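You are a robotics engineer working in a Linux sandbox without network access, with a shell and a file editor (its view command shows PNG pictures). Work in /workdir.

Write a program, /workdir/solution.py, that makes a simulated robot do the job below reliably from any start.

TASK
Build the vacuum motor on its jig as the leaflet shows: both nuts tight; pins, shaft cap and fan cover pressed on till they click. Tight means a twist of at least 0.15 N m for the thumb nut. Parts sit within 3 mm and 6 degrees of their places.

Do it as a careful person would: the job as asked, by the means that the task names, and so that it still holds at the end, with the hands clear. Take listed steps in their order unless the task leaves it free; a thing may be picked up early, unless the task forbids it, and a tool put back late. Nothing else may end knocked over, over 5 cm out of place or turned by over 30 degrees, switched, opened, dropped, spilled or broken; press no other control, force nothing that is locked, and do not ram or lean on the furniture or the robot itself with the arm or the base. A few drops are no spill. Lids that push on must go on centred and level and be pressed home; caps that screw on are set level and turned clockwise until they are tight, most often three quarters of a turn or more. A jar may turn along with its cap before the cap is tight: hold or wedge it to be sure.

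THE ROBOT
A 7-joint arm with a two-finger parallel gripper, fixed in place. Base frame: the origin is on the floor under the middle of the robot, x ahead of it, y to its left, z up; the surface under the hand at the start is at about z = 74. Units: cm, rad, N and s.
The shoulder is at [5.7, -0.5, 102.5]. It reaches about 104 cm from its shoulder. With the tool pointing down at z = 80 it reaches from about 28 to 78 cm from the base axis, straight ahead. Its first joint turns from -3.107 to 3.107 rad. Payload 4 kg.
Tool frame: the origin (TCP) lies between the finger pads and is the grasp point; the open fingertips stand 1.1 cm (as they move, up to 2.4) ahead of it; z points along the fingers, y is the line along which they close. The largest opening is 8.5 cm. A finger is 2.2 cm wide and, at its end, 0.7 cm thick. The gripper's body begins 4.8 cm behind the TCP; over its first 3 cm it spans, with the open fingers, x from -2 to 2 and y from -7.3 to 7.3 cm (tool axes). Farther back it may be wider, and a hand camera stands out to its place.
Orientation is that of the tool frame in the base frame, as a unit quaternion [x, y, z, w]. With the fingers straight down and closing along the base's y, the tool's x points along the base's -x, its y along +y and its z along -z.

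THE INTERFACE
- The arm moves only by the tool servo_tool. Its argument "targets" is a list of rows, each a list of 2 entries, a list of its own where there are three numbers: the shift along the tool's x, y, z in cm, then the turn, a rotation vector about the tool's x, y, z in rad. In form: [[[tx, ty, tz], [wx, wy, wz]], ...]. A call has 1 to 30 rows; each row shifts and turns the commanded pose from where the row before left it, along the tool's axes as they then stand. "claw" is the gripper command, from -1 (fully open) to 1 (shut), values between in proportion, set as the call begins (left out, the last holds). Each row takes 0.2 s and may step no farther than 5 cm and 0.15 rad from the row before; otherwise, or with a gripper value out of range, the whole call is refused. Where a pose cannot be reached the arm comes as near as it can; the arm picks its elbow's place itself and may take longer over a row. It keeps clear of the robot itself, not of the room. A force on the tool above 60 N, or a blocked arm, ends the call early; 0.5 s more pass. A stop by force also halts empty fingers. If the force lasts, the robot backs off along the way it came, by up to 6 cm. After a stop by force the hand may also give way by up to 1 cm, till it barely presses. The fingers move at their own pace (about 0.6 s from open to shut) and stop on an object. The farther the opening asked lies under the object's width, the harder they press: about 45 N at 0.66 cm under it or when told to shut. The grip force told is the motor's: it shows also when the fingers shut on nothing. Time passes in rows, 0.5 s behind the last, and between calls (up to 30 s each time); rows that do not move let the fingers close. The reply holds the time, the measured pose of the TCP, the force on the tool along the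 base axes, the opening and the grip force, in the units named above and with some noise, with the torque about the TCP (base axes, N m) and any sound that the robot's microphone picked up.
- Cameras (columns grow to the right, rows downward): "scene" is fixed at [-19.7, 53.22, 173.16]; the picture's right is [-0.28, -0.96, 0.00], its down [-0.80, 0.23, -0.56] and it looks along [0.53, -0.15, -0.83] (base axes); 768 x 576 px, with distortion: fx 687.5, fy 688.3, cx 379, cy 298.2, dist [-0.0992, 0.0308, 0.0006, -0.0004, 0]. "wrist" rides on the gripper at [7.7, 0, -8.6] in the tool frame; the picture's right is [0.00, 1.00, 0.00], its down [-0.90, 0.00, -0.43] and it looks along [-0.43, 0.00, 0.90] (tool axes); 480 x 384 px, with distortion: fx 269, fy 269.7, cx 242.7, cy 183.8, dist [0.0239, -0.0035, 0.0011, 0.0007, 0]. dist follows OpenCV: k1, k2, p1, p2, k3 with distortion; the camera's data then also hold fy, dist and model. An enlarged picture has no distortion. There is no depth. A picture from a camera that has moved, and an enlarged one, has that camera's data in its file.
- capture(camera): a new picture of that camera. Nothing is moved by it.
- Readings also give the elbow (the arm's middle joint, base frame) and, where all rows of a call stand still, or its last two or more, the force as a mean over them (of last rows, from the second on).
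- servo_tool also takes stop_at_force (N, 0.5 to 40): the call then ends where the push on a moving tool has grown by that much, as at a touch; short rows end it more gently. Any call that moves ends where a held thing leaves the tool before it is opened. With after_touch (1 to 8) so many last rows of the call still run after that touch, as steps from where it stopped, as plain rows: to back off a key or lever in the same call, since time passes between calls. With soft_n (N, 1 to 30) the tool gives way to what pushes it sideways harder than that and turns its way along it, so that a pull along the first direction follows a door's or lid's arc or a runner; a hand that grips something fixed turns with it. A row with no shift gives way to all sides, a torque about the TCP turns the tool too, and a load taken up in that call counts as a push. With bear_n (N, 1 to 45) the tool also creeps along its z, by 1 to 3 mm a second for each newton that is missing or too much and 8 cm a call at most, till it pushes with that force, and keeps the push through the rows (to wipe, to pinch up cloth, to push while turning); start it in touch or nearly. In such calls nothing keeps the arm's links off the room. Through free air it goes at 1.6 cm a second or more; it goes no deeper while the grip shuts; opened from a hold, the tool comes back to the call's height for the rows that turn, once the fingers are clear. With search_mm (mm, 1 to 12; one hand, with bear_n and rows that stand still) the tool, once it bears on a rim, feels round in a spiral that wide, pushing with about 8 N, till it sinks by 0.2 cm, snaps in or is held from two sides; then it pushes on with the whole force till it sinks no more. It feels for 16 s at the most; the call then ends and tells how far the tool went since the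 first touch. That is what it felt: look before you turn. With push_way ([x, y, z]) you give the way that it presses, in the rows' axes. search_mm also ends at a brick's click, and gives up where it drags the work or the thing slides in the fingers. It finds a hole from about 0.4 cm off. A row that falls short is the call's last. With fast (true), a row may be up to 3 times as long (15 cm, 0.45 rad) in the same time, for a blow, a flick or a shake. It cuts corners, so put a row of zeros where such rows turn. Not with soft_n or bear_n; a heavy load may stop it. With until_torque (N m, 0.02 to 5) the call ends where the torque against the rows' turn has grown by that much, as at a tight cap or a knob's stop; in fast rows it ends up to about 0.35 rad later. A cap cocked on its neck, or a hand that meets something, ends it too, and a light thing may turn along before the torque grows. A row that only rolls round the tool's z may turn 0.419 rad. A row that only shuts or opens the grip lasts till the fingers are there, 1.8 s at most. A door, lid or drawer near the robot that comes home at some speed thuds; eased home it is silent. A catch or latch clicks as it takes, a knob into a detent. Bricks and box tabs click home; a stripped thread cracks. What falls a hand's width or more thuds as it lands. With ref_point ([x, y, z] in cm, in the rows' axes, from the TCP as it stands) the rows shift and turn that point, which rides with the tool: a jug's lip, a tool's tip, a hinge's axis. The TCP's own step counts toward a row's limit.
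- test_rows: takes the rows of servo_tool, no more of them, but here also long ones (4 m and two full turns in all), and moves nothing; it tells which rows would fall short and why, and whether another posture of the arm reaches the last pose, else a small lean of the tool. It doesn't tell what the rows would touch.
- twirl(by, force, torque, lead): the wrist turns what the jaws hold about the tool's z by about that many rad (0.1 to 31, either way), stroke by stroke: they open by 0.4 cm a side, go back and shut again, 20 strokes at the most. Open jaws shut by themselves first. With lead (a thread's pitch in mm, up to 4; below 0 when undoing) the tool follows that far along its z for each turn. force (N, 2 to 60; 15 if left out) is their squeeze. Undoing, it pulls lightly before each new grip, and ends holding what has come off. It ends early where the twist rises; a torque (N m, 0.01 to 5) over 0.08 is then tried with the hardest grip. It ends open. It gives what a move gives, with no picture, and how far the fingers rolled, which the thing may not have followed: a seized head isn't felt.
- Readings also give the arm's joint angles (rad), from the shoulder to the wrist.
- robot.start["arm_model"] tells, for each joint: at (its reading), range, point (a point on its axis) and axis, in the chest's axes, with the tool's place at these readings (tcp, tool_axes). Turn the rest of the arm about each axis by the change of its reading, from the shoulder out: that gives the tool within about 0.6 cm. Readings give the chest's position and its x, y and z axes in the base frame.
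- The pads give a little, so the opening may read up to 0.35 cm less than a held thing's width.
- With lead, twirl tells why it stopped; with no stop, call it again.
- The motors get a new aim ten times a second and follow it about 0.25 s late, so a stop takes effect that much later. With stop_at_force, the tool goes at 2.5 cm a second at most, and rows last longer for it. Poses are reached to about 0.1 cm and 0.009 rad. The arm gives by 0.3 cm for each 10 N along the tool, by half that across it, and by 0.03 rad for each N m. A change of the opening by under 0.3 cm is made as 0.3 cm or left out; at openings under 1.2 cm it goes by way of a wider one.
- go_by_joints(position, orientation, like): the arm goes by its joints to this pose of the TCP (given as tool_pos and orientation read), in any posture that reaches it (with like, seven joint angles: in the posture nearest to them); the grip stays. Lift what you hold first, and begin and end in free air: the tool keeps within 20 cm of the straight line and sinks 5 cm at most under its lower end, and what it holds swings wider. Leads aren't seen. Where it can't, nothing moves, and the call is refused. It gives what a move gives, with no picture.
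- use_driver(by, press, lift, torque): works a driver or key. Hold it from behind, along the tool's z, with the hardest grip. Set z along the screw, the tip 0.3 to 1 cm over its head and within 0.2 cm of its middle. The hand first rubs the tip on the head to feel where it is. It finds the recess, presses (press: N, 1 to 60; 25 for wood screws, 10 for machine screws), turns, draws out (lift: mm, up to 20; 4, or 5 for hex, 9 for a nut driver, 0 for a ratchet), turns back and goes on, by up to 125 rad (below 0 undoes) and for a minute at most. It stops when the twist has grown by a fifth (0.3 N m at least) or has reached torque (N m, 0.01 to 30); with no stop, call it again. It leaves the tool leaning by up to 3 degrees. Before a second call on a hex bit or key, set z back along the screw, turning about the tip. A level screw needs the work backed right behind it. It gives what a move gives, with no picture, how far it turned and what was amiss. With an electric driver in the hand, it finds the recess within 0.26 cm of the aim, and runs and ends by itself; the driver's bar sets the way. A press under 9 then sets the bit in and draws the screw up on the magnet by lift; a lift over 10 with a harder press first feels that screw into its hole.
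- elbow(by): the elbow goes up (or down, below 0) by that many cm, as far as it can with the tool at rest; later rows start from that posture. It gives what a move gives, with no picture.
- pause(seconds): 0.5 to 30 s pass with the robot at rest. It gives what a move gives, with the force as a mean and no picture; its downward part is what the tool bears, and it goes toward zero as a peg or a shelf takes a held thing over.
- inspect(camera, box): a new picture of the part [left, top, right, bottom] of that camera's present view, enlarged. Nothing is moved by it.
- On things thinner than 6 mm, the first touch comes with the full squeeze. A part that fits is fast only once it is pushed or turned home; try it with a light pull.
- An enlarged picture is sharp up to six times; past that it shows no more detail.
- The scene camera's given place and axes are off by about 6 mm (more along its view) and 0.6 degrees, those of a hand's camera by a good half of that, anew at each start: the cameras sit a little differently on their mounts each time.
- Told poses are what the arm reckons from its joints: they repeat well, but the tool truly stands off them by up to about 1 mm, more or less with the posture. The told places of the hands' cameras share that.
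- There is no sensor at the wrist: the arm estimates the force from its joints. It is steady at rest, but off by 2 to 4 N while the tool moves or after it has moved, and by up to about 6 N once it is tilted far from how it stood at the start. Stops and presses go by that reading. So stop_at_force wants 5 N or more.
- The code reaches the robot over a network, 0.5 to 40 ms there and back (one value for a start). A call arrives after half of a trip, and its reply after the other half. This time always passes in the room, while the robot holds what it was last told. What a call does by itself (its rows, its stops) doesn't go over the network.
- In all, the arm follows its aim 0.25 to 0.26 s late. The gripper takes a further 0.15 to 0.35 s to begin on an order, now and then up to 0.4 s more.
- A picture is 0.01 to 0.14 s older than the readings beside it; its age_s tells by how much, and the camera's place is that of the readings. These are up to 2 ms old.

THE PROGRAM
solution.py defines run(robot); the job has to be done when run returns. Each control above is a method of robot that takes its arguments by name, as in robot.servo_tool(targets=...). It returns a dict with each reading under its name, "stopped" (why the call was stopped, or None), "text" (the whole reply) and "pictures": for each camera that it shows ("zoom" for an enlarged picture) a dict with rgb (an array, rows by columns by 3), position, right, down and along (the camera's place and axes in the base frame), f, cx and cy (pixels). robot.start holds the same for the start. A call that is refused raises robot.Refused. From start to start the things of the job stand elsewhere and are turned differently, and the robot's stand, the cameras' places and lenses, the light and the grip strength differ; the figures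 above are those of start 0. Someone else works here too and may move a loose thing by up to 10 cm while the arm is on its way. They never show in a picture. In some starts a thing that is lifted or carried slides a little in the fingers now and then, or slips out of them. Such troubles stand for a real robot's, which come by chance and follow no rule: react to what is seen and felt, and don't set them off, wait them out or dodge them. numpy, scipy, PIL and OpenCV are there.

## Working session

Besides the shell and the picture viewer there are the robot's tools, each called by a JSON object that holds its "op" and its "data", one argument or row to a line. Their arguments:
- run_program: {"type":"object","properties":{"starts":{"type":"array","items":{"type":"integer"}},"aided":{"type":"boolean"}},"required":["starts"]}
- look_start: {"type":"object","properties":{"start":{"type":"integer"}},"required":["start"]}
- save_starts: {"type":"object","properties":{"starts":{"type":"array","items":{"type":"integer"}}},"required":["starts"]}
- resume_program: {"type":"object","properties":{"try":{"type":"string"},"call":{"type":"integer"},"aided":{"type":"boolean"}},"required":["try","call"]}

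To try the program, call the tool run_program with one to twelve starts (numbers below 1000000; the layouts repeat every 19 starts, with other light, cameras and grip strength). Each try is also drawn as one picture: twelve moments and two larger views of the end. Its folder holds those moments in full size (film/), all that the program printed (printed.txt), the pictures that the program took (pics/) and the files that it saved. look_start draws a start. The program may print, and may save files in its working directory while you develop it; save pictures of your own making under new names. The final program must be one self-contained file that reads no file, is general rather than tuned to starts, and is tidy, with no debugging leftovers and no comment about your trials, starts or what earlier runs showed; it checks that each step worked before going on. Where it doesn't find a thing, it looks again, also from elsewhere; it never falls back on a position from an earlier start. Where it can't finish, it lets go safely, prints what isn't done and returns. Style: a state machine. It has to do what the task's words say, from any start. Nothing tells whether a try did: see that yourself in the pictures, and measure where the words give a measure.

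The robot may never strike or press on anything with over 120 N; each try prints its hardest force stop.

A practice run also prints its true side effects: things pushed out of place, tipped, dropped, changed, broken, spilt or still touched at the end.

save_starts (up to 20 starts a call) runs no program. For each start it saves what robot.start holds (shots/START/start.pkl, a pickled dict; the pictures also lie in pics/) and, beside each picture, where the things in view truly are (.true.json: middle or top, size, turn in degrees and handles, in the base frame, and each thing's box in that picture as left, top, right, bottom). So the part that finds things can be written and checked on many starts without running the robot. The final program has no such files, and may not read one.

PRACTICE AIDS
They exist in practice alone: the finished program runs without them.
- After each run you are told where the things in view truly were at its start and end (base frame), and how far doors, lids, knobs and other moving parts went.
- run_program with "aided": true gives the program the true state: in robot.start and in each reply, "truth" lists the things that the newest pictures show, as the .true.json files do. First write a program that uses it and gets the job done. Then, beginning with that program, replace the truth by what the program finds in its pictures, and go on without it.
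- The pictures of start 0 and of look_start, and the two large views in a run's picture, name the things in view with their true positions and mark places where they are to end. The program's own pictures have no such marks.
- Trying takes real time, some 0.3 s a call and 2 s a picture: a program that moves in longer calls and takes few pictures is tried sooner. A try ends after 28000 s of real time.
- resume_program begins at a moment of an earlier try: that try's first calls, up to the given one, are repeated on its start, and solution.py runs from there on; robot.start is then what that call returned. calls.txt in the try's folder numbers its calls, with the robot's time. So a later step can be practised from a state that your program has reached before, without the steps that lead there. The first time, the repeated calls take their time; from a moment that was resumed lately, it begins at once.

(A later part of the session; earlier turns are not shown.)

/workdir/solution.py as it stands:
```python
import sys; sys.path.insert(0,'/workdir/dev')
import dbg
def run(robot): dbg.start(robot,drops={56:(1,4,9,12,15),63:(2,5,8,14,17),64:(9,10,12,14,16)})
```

```bash
cd /workdir; python dev/sm.py 040 | cut -c1-170 | grep -v "left the fingers\|heard" | sed -E 's/ (cpu|yaw) [-0-9.]+//g' | head -130
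```

```text
== 040_start46 done 18 t 1881.7
missing [] way ['rotor', 'collar'] 
#56 collar -> mat cost 2.51 w 1.48 tilts 15 15 [57.1 28.1 74.4] [31.5 48. 74. ]
#75 rotor -> mat cost 7.97 w 0.80 tilts 30 30 [57.4 15.9 76. ] [30.3 61.4 76. ]
#263 second brush holder: the brush holder doesn't show under the fingers
#268 search second brush holder] brush holder 
HUNT f0277_109 brush holder 2.0 borne 0.88 [47.751 50.521 73.853] tilt 0.5
#276 brush holder -> mat cost 2.38 w 2.00 tilts 15 15 [47.4 50.2 74.6] [21.4 52.8 74. ]
#389 lock pin -> mat cost 6.15 w 1.17 tilts 0 0 [32.9 24.7 74.6] [22.9 56.7 74.6]
#857 The motor is built.
== 040_start47 done 18 t 1812.9
missing [] way ['lock pin'] 
#55 lock pin -> mat cost 7.46 w 1.17 tilts 0 0 [50.3 31.2 76.1] [30.2 48.1 74.6]
#223 brush holder -> mat cost 3.45 w 1.40 tilts 15 15 [41.7 25.2 74.7] [19.9 48.3 74. ]
#797 The motor is built.
== 040_start50 done 18 t 1975.3
missing [] way ['lock pin'] 
#57 lock pin -> mat cost 7.14 w 1.17 tilts 0 0 [55.8 27.8 76.1] [38.6 42.8 74.6]
#174 rotor -> mat cost 5.62 w 3.96 tilts 0 0 [75.2 20.9 76. ] [30.5 42.6 76. ]
#270 brush holder -> mat cost 2.90 w 5.80 tilts 0 0 [58.3 38.6 74.7] [22.1 48.3 74. ]
#747 fan cover -> mat cost 3.57 w 4.34 tilts 45 45 [98.7 17.1 76.8] [21. 54. 74.]
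#812 fan cover: the fan cover sits askew
#896 The motor is built.
== 040_start56 done 18 t 2018.4
missing [] way ['spacer'] 
#58 spacer -> mat cost 1.12 w 1.70 tilts 0 0 [59. 34.3 74.4] [36. 45. 74.]
#61 end frame: the spacer doesn't show under the fingers
#66 search end frame] spacer 
#111 INJECTED drop of bearing at [56.21, 25.09, 83.57]
#211 brush holder -> mat cost 2.89 w 1.40 tilts 0 0 [64.1 31.8 74.7] [29.7 49.9 74. ]
#223 INJECTED drop of brush holder at [50.94, 44.67, 82.29]
#225 search first brush holder] brush holder 
HUNT f0232_082 brush holder 2.0 borne 0.68 [54.733 42.617 74.827] tilt 17.4
#231 brush holder -> mat cost 2.68 w 2.00 tilts 5 15 [55.4 42.7 75.3] [29.7 49.9 74. ]
#303 lock pin -> mat cost 6.37 w 1.17 tilts 0 0 [66.8 26.8 74.5] [37.1 45.8 74.5]
#491 INJECTED drop of bearing at [43.92, 13.22, 79.46]
HUNT f0498_209 bearing 2.0 borne 0.82 [43.852 13.185 73.957] tilt 5.9
HUNT f0633_254 spacer 2.0 borne 0.86 [60.058 42.323 73.961] tilt 2.5
#646 INJECTED drop of spacer at [58.27, 27.9, 93.72]
#648 search spacer] spacer 
HUNT f0655_260 spacer 2.0 borne 0.88 [59.48 35.083 73.967] tilt 1.8
#743 INJECTED drop of shaft cap at [36.0, 44.98, 78.76]
#745 search shaft cap] shaft cap 
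HUNT f0752_307 shaft cap 2.0 borne 0.75 [36.856 44.259 74.757] tilt 91.8
#806 fan cover -> mat cost 3.31 w 4.34 tilts 45 45 [97.6 8.3 76.7] [21. 54. 74.]
#917 The motor is built.
== 040_start63 done 14 t 2032.0
missing [] way [] 
#141 INJECTED drop of stator at [44.7, 30.13, 94.37]
#143 search stator] stator 
HUNT f0150_033 stator 2.0 borne 0.80 [26.393 38.319 73.945] tilt 1.1
#173 rotor -> mat cost 5.94 w 3.96 tilts 0 0 [78.2 -6.6 76. ] [12.6 43.6 76. ]
#238 brush holder -> mat cost 2.96 w 5.80 tilts 0 0 [44.3 17.8 74.7] [19.2 48.4 74. ]
#283 brush holder -> mat cost 3.21 w 2.00 tilts 15 15 [67.3 24.6 74.7] [19.8 48.4 74. ]
#315 INJECTED drop of brush holder at [29.92, 44.54, 83.39]
#317 search second brush holder] brush holder 
HUNT f0324_123 brush holder 2.0 borne 0.76 [22.902 45.673 74.784] tilt 88.2
#323 brush holder -> mat cost 3.60 w 5.80 tilts 29 60 [23.7 45.3 74.8] [19.3 47.5 74. ]
#369 lock pin -> mat cost 6.88 w 1.17 tilts 0 0 [71.3 -8.4 74.6] [61.9 -9.3 74.6]
#532 INJECTED drop of fan bracket at [28.32, 59.21, 81.66]
HUNT f0538_225 fan bracket 2.0 borne 0.86 [28.37 59.227 74.049] tilt 0.4
#732 INJECTED drop of collar at [46.35, 28.06, 94.7]
#737 search collar] collar 
HUNT f0745_327 collar 2.0 borne 0.53 [49.301 32.796 86.304] tilt 93.1
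#744 collar: there is no way to move the collar
#749 search collar] collar 
HUNT f0757_331 collar 2.0 borne 0.74 [48.635 23.675 86.973] tilt 44.9
#756 collar: there is no way to move the collar
#761 search collar] collar 
HUNT f0769_335 collar 2.0 borne 0.54 [45.35 33.022 87.306] tilt 72.6
#768 collar: there is no way to move the collar
#773 search collar] collar 
HUNT f0781_339 collar 2.0 borne 0.36 [49.417 17.913 75.817] tilt 125.8
#780 search collar] collar 
HUNT f0790_341 collar 2.0 borne 0.75 [49.721 24.59 86.789] tilt 47.1
#789 collar: there is no way to move the collar
#794 search collar] collar 
HUNT f0802_345 collar 2.0 borne 0.25 [36.515 30.963 76.473] tilt 87.0
#801 search collar] collar 
HUNT f0809_347 collar 2.0 borne 0.82 [43.255 31.749 87.152] tilt 44.9
#808 collar: there is no way to move the collar
#811 Not done: collar, shaft cap, fan cover, inlet seal
== 040_start64 done 18 t 2318.9
missing [] way ['shaft cap'] 
#170 rotor -> mat cost 4.63 w 0.80 tilts 0 0 [56.8 3.6 75.9] [33.7 48.1 75.9]
#239 brush holder -> mat cost 2.73 w 2.00 tilts 15 15 [72.4 28.6 74.7] [33.5 45.2 74. ]
#313 lock pin -> mat cost 6.28 w 1.17 tilts 0 0 [66.2 33.2 74.6] [35.6 44.3 74.5]
#408 lock pin -> mat cost 7.29 w 2.60 tilts 15 15 [69.8 13.2 74.6] [34. 46.2 74.5]
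#531 INJECTED drop of bearing at [63.59, 18.23, 93.95]
#533 search upper bearing] bearing 
HUNT f0543_227 bearing 2.0 borne 0.76 [68.673 13.554 73.893] tilt 5.1
#542 bearing -> mat cost 3.60 w 2.47 tilts 15 15 [68.6 13.5 74.4] [34.5 45. 74. ]
#630 INJECTED drop of thumb nut at [57.94, 18.56, 92.68]
#639 search first thumb nut] thumb nut 
HUNT f0647_271 thumb nut 2.0 borne 0.57 [59.902 17.727 87.237] tilt 113.5
#646 thumb nut -> mat cost 3.88 w 2.14 tilts 15 20 [59.3 18.2 86.9] [35. 45.6 75. ]
HUNT f0672_279 thumb nut 2.0 borne 0.51 [35.358 46.163 74.475] tilt 64.5
#671 thumb nut -> mat cost 0.87 w 2.14 tilts 15 45 [34.9 45.6 74.9] [30. 48. 74.]
#776 INJECTED drop of spacer at [49.54, 17.27, 94.83]
#778 search spacer] spacer 
HUNT f0786_323 spacer 2.0 borne 0.74 [45.529 15.641 73.876] tilt 2.1
HUNT f0814_339 impeller 2.0 borne 0.79 [58.789 43.042 73.997] tilt 0.3
#924 fan cover -> mat cost 4.29 w 4.34 tilts 60 60 [104.9 12.7 76.7] [22.5 52.5 74. ]
#936 INJECTED drop of fan cover at [80.87, 9.26, 109.91]
#938 search fan cover] fan cover 
HUNT f0945_395 fan cover 2.0 borne 0.80 [85.938 6.904 73.855] tilt 0.7
#1024 The motor is built.
```

```bash
cd /workdir; ls; ls dev; wc -l dev/m*.py
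```

```text
dev
pics
runs
shots
solution.py
start0
__pycache__
_e.py
_t.py
benches
build.py
cal2.py
calib0.py
dbg.py
delta0.npy
dry.py
dry2.py
ed.py
fake.py
leaf.py
lg.sh
look.py
m1_geometry.py
m2_shapes.py
m3_parts.py
m4_vision.py
m5_finder.py
m6_hand.py
m7_arm.py
m8_bench.py
m9_plan.py
ma_build.py
mb_job.py
meas.py
meas2.py
meas3.py
meas4.py
mkb.py
mont.py
old_m9.py
old_ma.py
old_vision.py
py
sm.py
sv.py
t1.py
tf.py
tf2.py
th.py
tl.py
top.py
tp.py
tp2.py
tp3.py
use.sh
util.py
x0.py
x1.py
   101 dev/m1_geometry.py
    98 dev/m2_shapes.py
   218 dev/m3_parts.py
   242 dev/m4_vision.py
   226 dev/m5_finder.py
   141 dev/m6_hand.py
   145 dev/m7_arm.py
   250 dev/m8_bench.py
   265 dev/m9_plan.py
   265 dev/ma_build.py
   388 dev/mb_job.py
    37 dev/meas.py
    61 dev/meas2.py
    24 dev/meas3.py
    20 dev/meas4.py
     7 dev/mkb.py
    12 dev/mont.py
  2500 total
```

```bash
cd /workdir/dev; cat build.py; cat m1_geometry.py m2_shapes.py m3_parts.py
```

```text
import re,sys
MODS='m1_geometry m2_shapes m3_parts m4_vision m5_finder m6_hand m7_arm m8_bench m9_plan ma_build mb_job'.split()
parts=[re.sub(r'^from m\w+ import \*\n+','',open('/workdir/dev/%s.py'%m).read()).rstrip()+'\n' for m in MODS]
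open(sys.argv[1] if len(sys.argv)>1 else '/workdir/solution.py','w').write('\n\n'.join(parts))
"""Builds the vacuum motor on its jig, step by step as the leaflet shows.

Units are cm, rad and N. A pose is a 4 x 4 matrix; unless a name says otherwise it is in the base frame.
"""
from copy import copy
from functools import cached_property, lru_cache
from heapq import heappop, heappush
from itertools import count as counter, product

import cv2
import numpy as np
from scipy import ndimage
from scipy.spatial.transform import Rotation

X, Y, Z = np.eye(3)


class Trouble(Exception):
    """A step did not go as it should; it may be tried again."""


# ---------------------------------------------------------------- poses

def turn(vector):
    return cv2.Rodrigues(np.asarray(vector, float))[0]


def pose(position=(0, 0, 0), axes=None):
    T = np.eye(4)
    T[:3, 3] = position
    if axes is not None:
        T[:3, :3] = axes
    return T


def shift(x=0.0, y=0.0, z=0.0):
    return pose((x, y, z))


def spin(axis, angle):
    return pose(axes=turn(np.asarray(axis, float) * angle))


def inverse(T):
    return pose(-T[:3, :3].T @ T[:3, 3], T[:3, :3].T)


def carry(T, points):
    return np.asarray(points, float) @ T[:3, :3].T + T[:3, 3]


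def nudge(step):
    """The pose made of a shift (the first three numbers) and a rotation vector (the last three)."""
    return pose(step[:3], turn(step[3:]))


def step_of(T):
    return np.concatenate([T[:3, 3], Rotation.from_matrix(T[:3, :3]).as_rotvec()])


def unit(vector):
    return np.asarray(vector, float) / max(np.linalg.norm(vector), 1e-9)


def wrap(angle, period=2 * np.pi):
    return (angle + period / 2) % period - period / 2


def heading(vector):
    return np.arctan2(vector[1], vector[0])


def level(angle):
    return np.array([np.cos(angle), np.sin(angle), 0.0])


def between(a, b):
    """The least rotation that takes direction a to direction b."""
    axis = np.cross(a, b)
    return turn(unit(axis) * np.arctan2(np.linalg.norm(axis), np.dot(a, b)))


def angle_between(a, b):
    return np.arctan2(np.linalg.norm(np.cross(a, b)), np.dot(a, b))


def apart(A, B):
    return np.linalg.norm(A[:3, 3] - B[:3, 3])


def offsets(place, goal, way):
    """How far a pose is from the goal along the goal's way and across it, and by how much it is tilted."""
    off = inverse(goal) @ place
    height = off[:3, 3] @ way
    return height, np.linalg.norm(off[:3, 3] - height * way), angle_between(off[:3, 2], Z)


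def hand_axes(yaw, pitch=0.0):
    """Fingers down with the camera toward yaw, then pitched so that they point toward the camera's side."""
    x = level(yaw)
    return np.column_stack([x, np.cross(-Z, x), -Z]) @ turn(Y * pitch)
from m1_geometry import *


# ---------------------------------------------------------------- shapes

class Round:
    """A cylinder, tube or cone along z. With top_radius the radius runs from radius at low to that at high."""

    def __init__(self, radius, low, high, colour=None, bore=0.0, at=(0.0, 0.0), top_radius=None):
        self.radius, self.low, self.high, self.colour, self.bore, self.at = radius, low, high, colour, bore, at
        self.slope = 0.0 if top_radius is None else (top_radius - radius) / (high - low)

    def distance(self, points):
        r = np.hypot(points[..., 0] - self.at[0], points[..., 1] - self.at[1])
        z = points[..., 2]
        side = (r - self.radius - self.slope * (z - self.low)) / np.hypot(1.0, self.slope)
        if self.bore:
            side = np.maximum(side, self.bore - r)
        return corner_distance(side, np.maximum(self.low - z, z - self.high))

    def skin(self):
        """Points spread over its outside."""
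        heights = np.linspace(self.low, self.high, 2 + int((self.high - self.low) / 0.8))
        rings = [(self.radius + self.slope * (z - self.low), z) for z in heights]
        rings += [(r, z) for radius, z in (rings[0], rings[-1]) for r in np.arange(self.bore + 0.01, radius, 1.0)]
        return np.vstack([circle(r, z, self.at, 4 * int(3 + 1.5 * r))[:, :3] for r, z in rings])


class Box:
    """A box between the given limits, with its upright corners rounded."""

    def __init__(self, xs, ys, zs, colour=None, corner=0.0):
        limits = np.sort(np.array([xs, ys, zs], float), axis=1)
        self.middle, self.half = limits.mean(1), (limits[:, 1] - limits[:, 0]) / 2
        self.colour, self.corner = colour, corner

    def distance(self, points):
        over = np.abs(points - self.middle) - self.half
        side = corner_distance(over[..., 0] + self.corner, over[..., 1] + self.corner) - self.corner
        return corner_distance(side, over[..., 2])

    def skin(self, spacing=0.8):
        """Points spread over its outside."""
        grid = np.stack(np.meshgrid(*[np.linspace(-1, 1, 2 + int(2 * h / spacing)) for h in self.half]), -1)
        points = grid[np.abs(grid).max(-1) == 1] * self.half
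        core = np.clip(points[:, :2], self.corner - self.half[:2], self.half[:2] - self.corner)
        out = points[:, :2] - core
        points[:, :2] = core + out * np.minimum(1, self.corner / (np.linalg.norm(out, axis=1)[:, None] + 1e-9))
        return self.middle + points


def corner_distance(a, b):
    return np.hypot(np.maximum(a, 0), np.maximum(b, 0)) + np.minimum(np.maximum(a, b), 0)


def distance_to(solids, points):
    """Signed distance from each point to the nearest of the solids."""
    return np.min([solid.distance(points) for solid in solids], axis=0)


def circle(radius, z, at=(0.0, 0.0), count=None, arc=(0.0, 2 * np.pi)):
    """Edge samples, one to a row: a point and the edge's direction there."""
    count = count or int(np.clip(radius * 16, 20, 64))
    a = arc[0] + np.arange(count) / count * (arc[1] - arc[0])
    c, s = np.cos(a), np.sin(a)
    return np.column_stack([at[0] + radius * c, at[1] + radius * s, np.full(count, z), -s, c, np.zeros(count)])


def line(start, end, count=None):
    start, end = np.array(start, float), np.array(end, float)
    count = count or int(np.clip(np.linalg.norm(end - start) * 4, 5, 24))
    along = ((np.arange(count) + 0.5) / count)[:, None]
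    return np.hstack([start + along * (end - start), np.tile(unit(end - start), (count, 1))])


def rectangle(xs, ys, z, corner=0.0):
    """The straight parts of a level rectangle's sides."""
    (x0, x1), (y0, y1) = sorted(xs), sorted(ys)
    return np.vstack([line((x0 + corner, y, z), (x1 - corner, y, z)) for y in (y0, y1)]
                     + [line((x, y0 + corner, z), (x, y1 - corner, z)) for x in (x0, x1)])


def both_ways(edges):
    """The edges and their copy half a turn round z."""
    edges = np.vstack(edges)
    return np.vstack([edges, edges * [-1, -1, 1, -1, -1, 1]])


def placed(T, edges):
    return np.hstack([carry(T, edges[:, :3]), edges[:, 3:] @ T[:3, :3].T])


def flanks(cylinder, eye):
    """The two straight outlines of a cylinder as it is seen from eye."""
    offset = eye[:2] - cylinder.at
    half = np.arccos(min(1.0, cylinder.radius / max(np.linalg.norm(offset), 1e-6)))
    sides = [np.append(cylinder.at, 0) + cylinder.radius * level(heading(offset) + s * half) for s in (-1, 1)]
    return np.vstack([line(p + Z * cylinder.low, p + Z * cylinder.high, 10) for p in sides])
from m2_shapes import *


# ---------------------------------------------------------------- the things on the bench

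UPRIGHT, LEANING, LYING, INVERTED = (spin(Y, np.radians(tilt)) for tilt in (0, 60, 90, 180))
EITHER_WAY_UP = 1.7


class Kind:
    """A thing's shape, with its origin on its axis at its foot as the leaflet shows it.

    solids: what it is made of. paint: colour patches on it. edges: what a picture shows of it.
    barrels: its cylinders whose straight outlines show. period: the turn about z after which it looks the same
    (0 for a round thing). rests: the ways in which it may lie, the usual one first. most_tilt: how far from upright
    it is looked for after a fall. underside: more edges, which count once it has toppled.
    """

    def __init__(self, name, solids, edges, paint=(), barrels=(), period=0.0, rests=(UPRIGHT,), most_tilt=np.pi,
                 underside=()):
        self.name, self.solids, self.paint, self.period = name, list(solids), list(paint), period
        self.edges, self.most_tilt, self.underside = np.vstack(edges), most_tilt, list(underside)
        self.barrels = [self.solids[k] for k in barrels]
        self.skin = np.vstack([solid.skin() for solid in self.solids])
        self.middle = (self.skin.min(0) + self.skin.max(0)) / 2
        self.radius = np.linalg.norm(self.skin - self.middle, axis=1).max()
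        self.height = self.skin[:, 2].max()
        self.rests = [self.settled(rest) for rest in rests]

    def settled(self, rest):
        """The rest's pose over a floor at z = 0, with the thing's middle above the origin."""
        x, y, _ = carry(rest, self.middle)
        return shift(-x, -y, -carry(rest, self.skin)[:, 2].min()) @ rest

    def rests_as(self, attitude):
        return any(abs(rest[2, 2] - attitude[2, 2]) < 0.01 for rest in self.rests)

    def outline(self, eye):
        underside = self.underside if unit(eye - self.middle)[2] < 0.3 else []
        return np.vstack([self.edges] + underside + [flanks(barrel, eye) for barrel in self.barrels])


class Thing:
    """One thing of a kind, where it was last seen or put."""

    def __init__(self, kind, place):
        self.kind, self.pose = kind, place

    @property
    def middle(self):
        return carry(self.pose, self.kind.middle)

    @property
    def skin(self):
        return carry(self.pose, self.kind.skin)

    def distance(self, points):
        return distance_to(self.kind.solids, carry(inverse(self.pose), points))


class Assembly:
    """Things that move as one, taken as a kind whose own frame is the base frame."""

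    def __init__(self, things):
        self.solids = list(things)
        self.skin = np.vstack([thing.skin for thing in things])
        self.middle = (self.skin.min(0) + self.skin.max(0)) / 2
        self.radius = np.linalg.norm(self.skin - self.middle, axis=1).max()

    def outline(self, eye):
        return np.vstack([placed(thing.pose, thing.kind.outline(carry(inverse(thing.pose), eye)))
                          for thing in self.solids])


def hole(radius, z, at=(0.0, 0.0)):
    return Round(radius, z - 0.1, z + 0.01, "dark", at=at)


PLATE_TOP = 1.5
JIG_PIN = np.array([3.1, -2.9])
ROD = np.array([0.0, 3.5])
PIN_HOLE = np.array([4.7, 0.0])
SCREWS = [(a * 7.8, b * 5.3) for a in (-1, 1) for b in (-1, 1)]
VENTS = [4.7 * level(a)[:2] for a in np.radians([-45, -15, 15, 45])]
SOCKET = np.array([4.71, 0.0])
PIN_RESTS = [(-5.6, 0.0), (-1.2, 0.0)]
SIDES = (-1, 1)

JIG = Kind(
    "jig",
    [Box((-9, 9), (-6.5, 6.5), (0, PLATE_TOP), "pale", 0.6)]
    + [Round(0.28, PLATE_TOP, 2.7, at=s * JIG_PIN) for s in SIDES],
    [rectangle((-8.98, 8.98), (-6.48, 6.48), 1.44, 1.0)] + [circle(0.2, PLATE_TOP, at, 12) for at in SCREWS],
    barrels=(1, 2), period=np.pi)

STAND = Kind(
    "stand",
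    [Box((-7, 7), (-2.2, 2.2), (0, 3.15), "dim", 0.3), Box((-8, 8), (-2.2, 2.2), (0, 0.3), None, 0.3)],
    [rectangle((-7, 7), (-2.19, 2.19), 3.15, 0.4), circle(1.25, 3.13, SOCKET, 40),
     *[circle(0.22, 3.05, at, 14) for at in PIN_RESTS], *[circle(0.32, 3.15, at, 14) for at in PIN_RESTS]],
    paint=[hole(1.2, 3.15, SOCKET)], period=2 * np.pi)

LEAFLET = Kind(
    "leaflet",
    [Box((-21.1, 21.1), (0, 30), (-0.2, 0), "pale")],
    [rectangle((-21.1, 21.1), (0, 30), 0)] + [line((-20, y, 0), (20, y, 0)) for y in (0.8, 9.5, 18.3, 27.0)],
    period=2 * np.pi)
LEAFLET_TILT = spin(X, np.radians(60))

FRAME = Kind(
    "end frame",
    [Round(0.24, 5.2, 11.6, at=s * ROD) for s in SIDES] + [Round(0.5, 0.6, 5.2, at=s * ROD) for s in SIDES]
    + [Box((s * 2.2, s * 5.5), (-1.04, 1.04), (0, 4.16), "dim") for s in SIDES]
    + [Box((-5.68, 5.68), (-4.58, 4.58), (0, 0.6), "dim", 2.9), Round(1.75, 0, 1.52, "dim", bore=1.32)],
    [both_ways([line((-2.7, 4.58, 0.6), (2.7, 4.58, 0.6), 12), circle(0.313, 0.6, JIG_PIN),
                circle(2.95, 0.6, (2.7, 1.6), 10, (0.1, 1.6)), circle(2.95, 0.6, (-2.7, 1.6), 10, (1.7, 3.2)),
                circle(0.675, 0.6, (2.9, 2.7)), rectangle((2.21, 5.51), (-1.04, 1.04), 4.16),
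                circle(0.23, 4.16, PIN_HOLE, 12), circle(0.5, 5.2, ROD, 12), circle(0.145, 11.7, ROD, 8)]),
     circle(1.757, 1.52), circle(1.327, 1.52)],
    barrels=(0, 1, 2, 3), period=np.pi, most_tilt=2.0)

BEARING = Kind(
    "bearing",
    [Round(1.235, 0, 0.8, "pale", bore=0.41)],
    [circle(radius, z, count=32) for radius, z in ((1.075, 0.81), (0.656, 0.81), (0.417, 0.72), (1.235, 0.76))],
    paint=[Round(1.075, -0.01, 0.81, "red", bore=0.656), Round(0.4, 0.1, 0.7, "dark")],
    most_tilt=EITHER_WAY_UP, underside=[circle(1.235, 0.04, count=32)])

STATOR = Kind(
    "stator",
    [Box((-2.9, 2.9), (-4.15, 4.15), (0.8, 3.76), "dim", 1.7), Round(2.9, 0, 4.6, bore=2.2, at=(0, 0))],
    [both_ways([line((2.9, -2.3, 3.77), (2.9, 2.3, 3.77), 14), line((-1, 4.15, 3.77), (1, 4.15, 3.77), 8),
                circle(1.7, 3.77, (1.2, 2.45), 8, (0.2, 1.4)), circle(1.7, 3.77, (-1.2, 2.45), 8, (1.75, 2.95)),
                circle(0.286, 3.73, ROD), circle(2.15, 3.73, count=10, arc=(-0.4, 0.4))])],
    paint=[Round(2.1, 3.7, 3.8, "dark")]
    + [Round(0.35, 4.0, 4.62, "warm", at=s * 2.58 * level(a)[:2]) for s in SIDES for a in np.linspace(0.8, 2.34, 9)],
    period=np.pi, most_tilt=EITHER_WAY_UP,
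    underside=[both_ways([line((2.9, -2.3, 0.8), (2.9, 2.3, 0.8), 14), line((-1, 4.15, 0.8), (1, 4.15, 0.8), 8),
                          circle(1.7, 0.8, (1.2, 2.45), 8, (0.2, 1.4)), circle(1.7, 0.8, (-1.2, 2.45), 8, (1.75, 2.95))])])

ROTOR = Kind(
    "rotor",
    [Round(0.4, 0, 1.18, "pale"), Round(1.19, 1.38, 3.33, "warm"), Round(1.98, 4.55, 7.5, "dim"),
     Round(0.6, 8.9, 9.55, "pale"), Round(0.4, 9.55, 13.8, "pale"), Round(0.6, 1.18, 1.38),
     Round(1.1, 3.33, 4.55, "warm", top_radius=1.75), Round(1.8, 7.5, 8.6, "warm", top_radius=1.5),
     Round(1.5, 8.6, 8.9, top_radius=0.7)],
    [circle(0.36, 0, count=14), circle(1.19, 1.42), circle(1.19, 3.33), circle(1.98, 4.55), circle(1.98, 7.5),
     circle(0.6, 9.55, count=14), circle(0.36, 13.83, count=14)],
    barrels=(0, 1, 2, 3, 4), rests=(LYING,))

HOLDER = Kind(
    "brush holder",
    [Box((-2.7, 0.93), (-0.7, 0.7), (0, 1.4), "warm"), Box((0.93, 2.39), (-1, 1), (0, 1.37), "dark", 0.15),
     Box((-3.41, -2.7), (-0.5, 0.5), (0.2, 1.2), "dim")],
    [rectangle((-2.7, 0.935), (-0.7, 0.7), 1.41, 0.1), rectangle((0.935, 2.39), (-0.995, 0.995), 1.37, 0.2),
     rectangle((-3.41, -2.7), (-0.5, 0.5), 1.2, 0.1), circle(0.267, 1.38)],
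    paint=[hole(0.3, 1.4)], period=2 * np.pi, most_tilt=EITHER_WAY_UP,
    underside=[rectangle((-2.7, 0.935), (-0.7, 0.7), 0, 0.1), rectangle((0.935, 2.39), (-0.995, 0.995), 0, 0.2)])

PIN = Kind(
    "lock pin",
    [Round(0.585, 1.5, 2.59, "red"), Round(0.197, 0.15, 1.5, "red"), Round(0.05, 0, 0.15, "red", top_radius=0.197)],
    [circle(0.585, 1.5), circle(0.585, 2.52), circle(0.52, 2.59), circle(0.08, 0, count=8)],
    barrels=(0, 1), rests=(LYING, INVERTED))

BRACKET = Kind(
    "fan bracket",
    [Round(6.39, 1.59, 1.78, "dim"), Round(5.91, 1.78, 2.08, "dim", bore=0.69),
     Round(1.77, 2.08, 2.94, "dim", bore=1.32), Box((-2.9, 2.9), (-4.2, 4.2), (0, 1.59), None, 1.7)],
    [circle(6.395, 1.78), circle(1.773, 2.95), circle(1.322, 2.9), circle(0.69, 2.3),
     both_ways([circle(0.272, 2.09, ROD, 14)] + [circle(0.371, 2.09, at, 12) for at in VENTS])],
    paint=[hole(0.65, 2.3)] + [Round(0.37, 2.0, 2.1, "hole", at=s * at) for s in SIDES for at in VENTS],
    period=np.pi, most_tilt=1.2)

NUT = Kind(
    "thumb nut",
    [Round(1.07, 0.8, 1.65, "warm", bore=0.27), Round(0.61, 0, 0.8, "warm", bore=0.27)],
    [circle(1.072, 1.64, count=32), circle(0.273, 1.64), circle(0.613, 0)],
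    paint=[Round(0.27, 0.05, 1.6, "dark")], barrels=(0, 1), rests=(UPRIGHT, LYING, LEANING, INVERTED),
    underside=[circle(1.072, 0.8, count=32), circle(0.273, 0)])

SPACER = Kind(
    "spacer",
    [Round(0.85, 0, 0.95, "warm", bore=0.42)],
    [circle(0.85, 0.94, count=32), circle(0.425, 0.93), circle(0.85, 0.05)],
    paint=[Round(0.42, 0.1, 0.9, "dark")], barrels=(0,), rests=(UPRIGHT, LYING), most_tilt=EITHER_WAY_UP)

IMPELLER = Kind(
    "impeller",
    [Round(5.49, 0, 1.0, "pale", bore=1.53), Round(1.78, 1.0, 2.11, bore=1.53), Round(1.53, 0, 0.25, bore=0.42)],
    [circle(5.49, 1.01), circle(1.533, 2.11, count=40), circle(1.78, 2.11), circle(0.42, 0.22)],
    paint=[hole(0.42, 0.25)], most_tilt=1.2)

COLLAR = Kind(
    "collar",
    [Round(0.74, 0.17, 0.87, "pale", bore=0.42), Round(1.19, 0, 0.17, "pale", bore=0.42)],
    [circle(1.194, 0.16, count=32), circle(0.428, 0.86), circle(0.73, 0.86)],
    paint=[Round(0.42, 0.1, 0.8, "dark")], barrels=(0,), rests=(UPRIGHT, spin(Y, 2.14), INVERTED),
    underside=[circle(0.428, 0), circle(1.194, 0, count=32)])

CAP = Kind(
    "shaft cap",
    [Round(0.7, 0, 1.8, "warm"), Round(0.7, 1.8, 2.0, "warm", top_radius=0.51)],
    [circle(0.698, 0), circle(0.42, 0), circle(0.51, 2.0), circle(0.698, 1.8)],
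    barrels=(0,), rests=(LYING, UPRIGHT))

COVER = Kind(
    "fan cover",
    [Round(6.3, 0, 3.45, bore=2.0), Round(6.15, 3.45, 4.25, "pale", bore=2.0, top_radius=2.3),
     Round(2.17, 4.2, 5.47, bore=1.98)],
    [circle(6.25, 3.5), circle(1.983, 5.5, count=48), circle(2.17, 5.45)],
    paint=[hole(1.6, 5.0)], most_tilt=1.2)

SEAL = Kind(
    "inlet seal",
    [Round(2.89, 0.05, 0.92, "blue", bore=2.24)],
    [circle(2.894, 0.9), circle(2.242, 0.9), circle(2.894, 0.12), circle(2.242, 0.12)],
    most_tilt=EITHER_WAY_UP)
```

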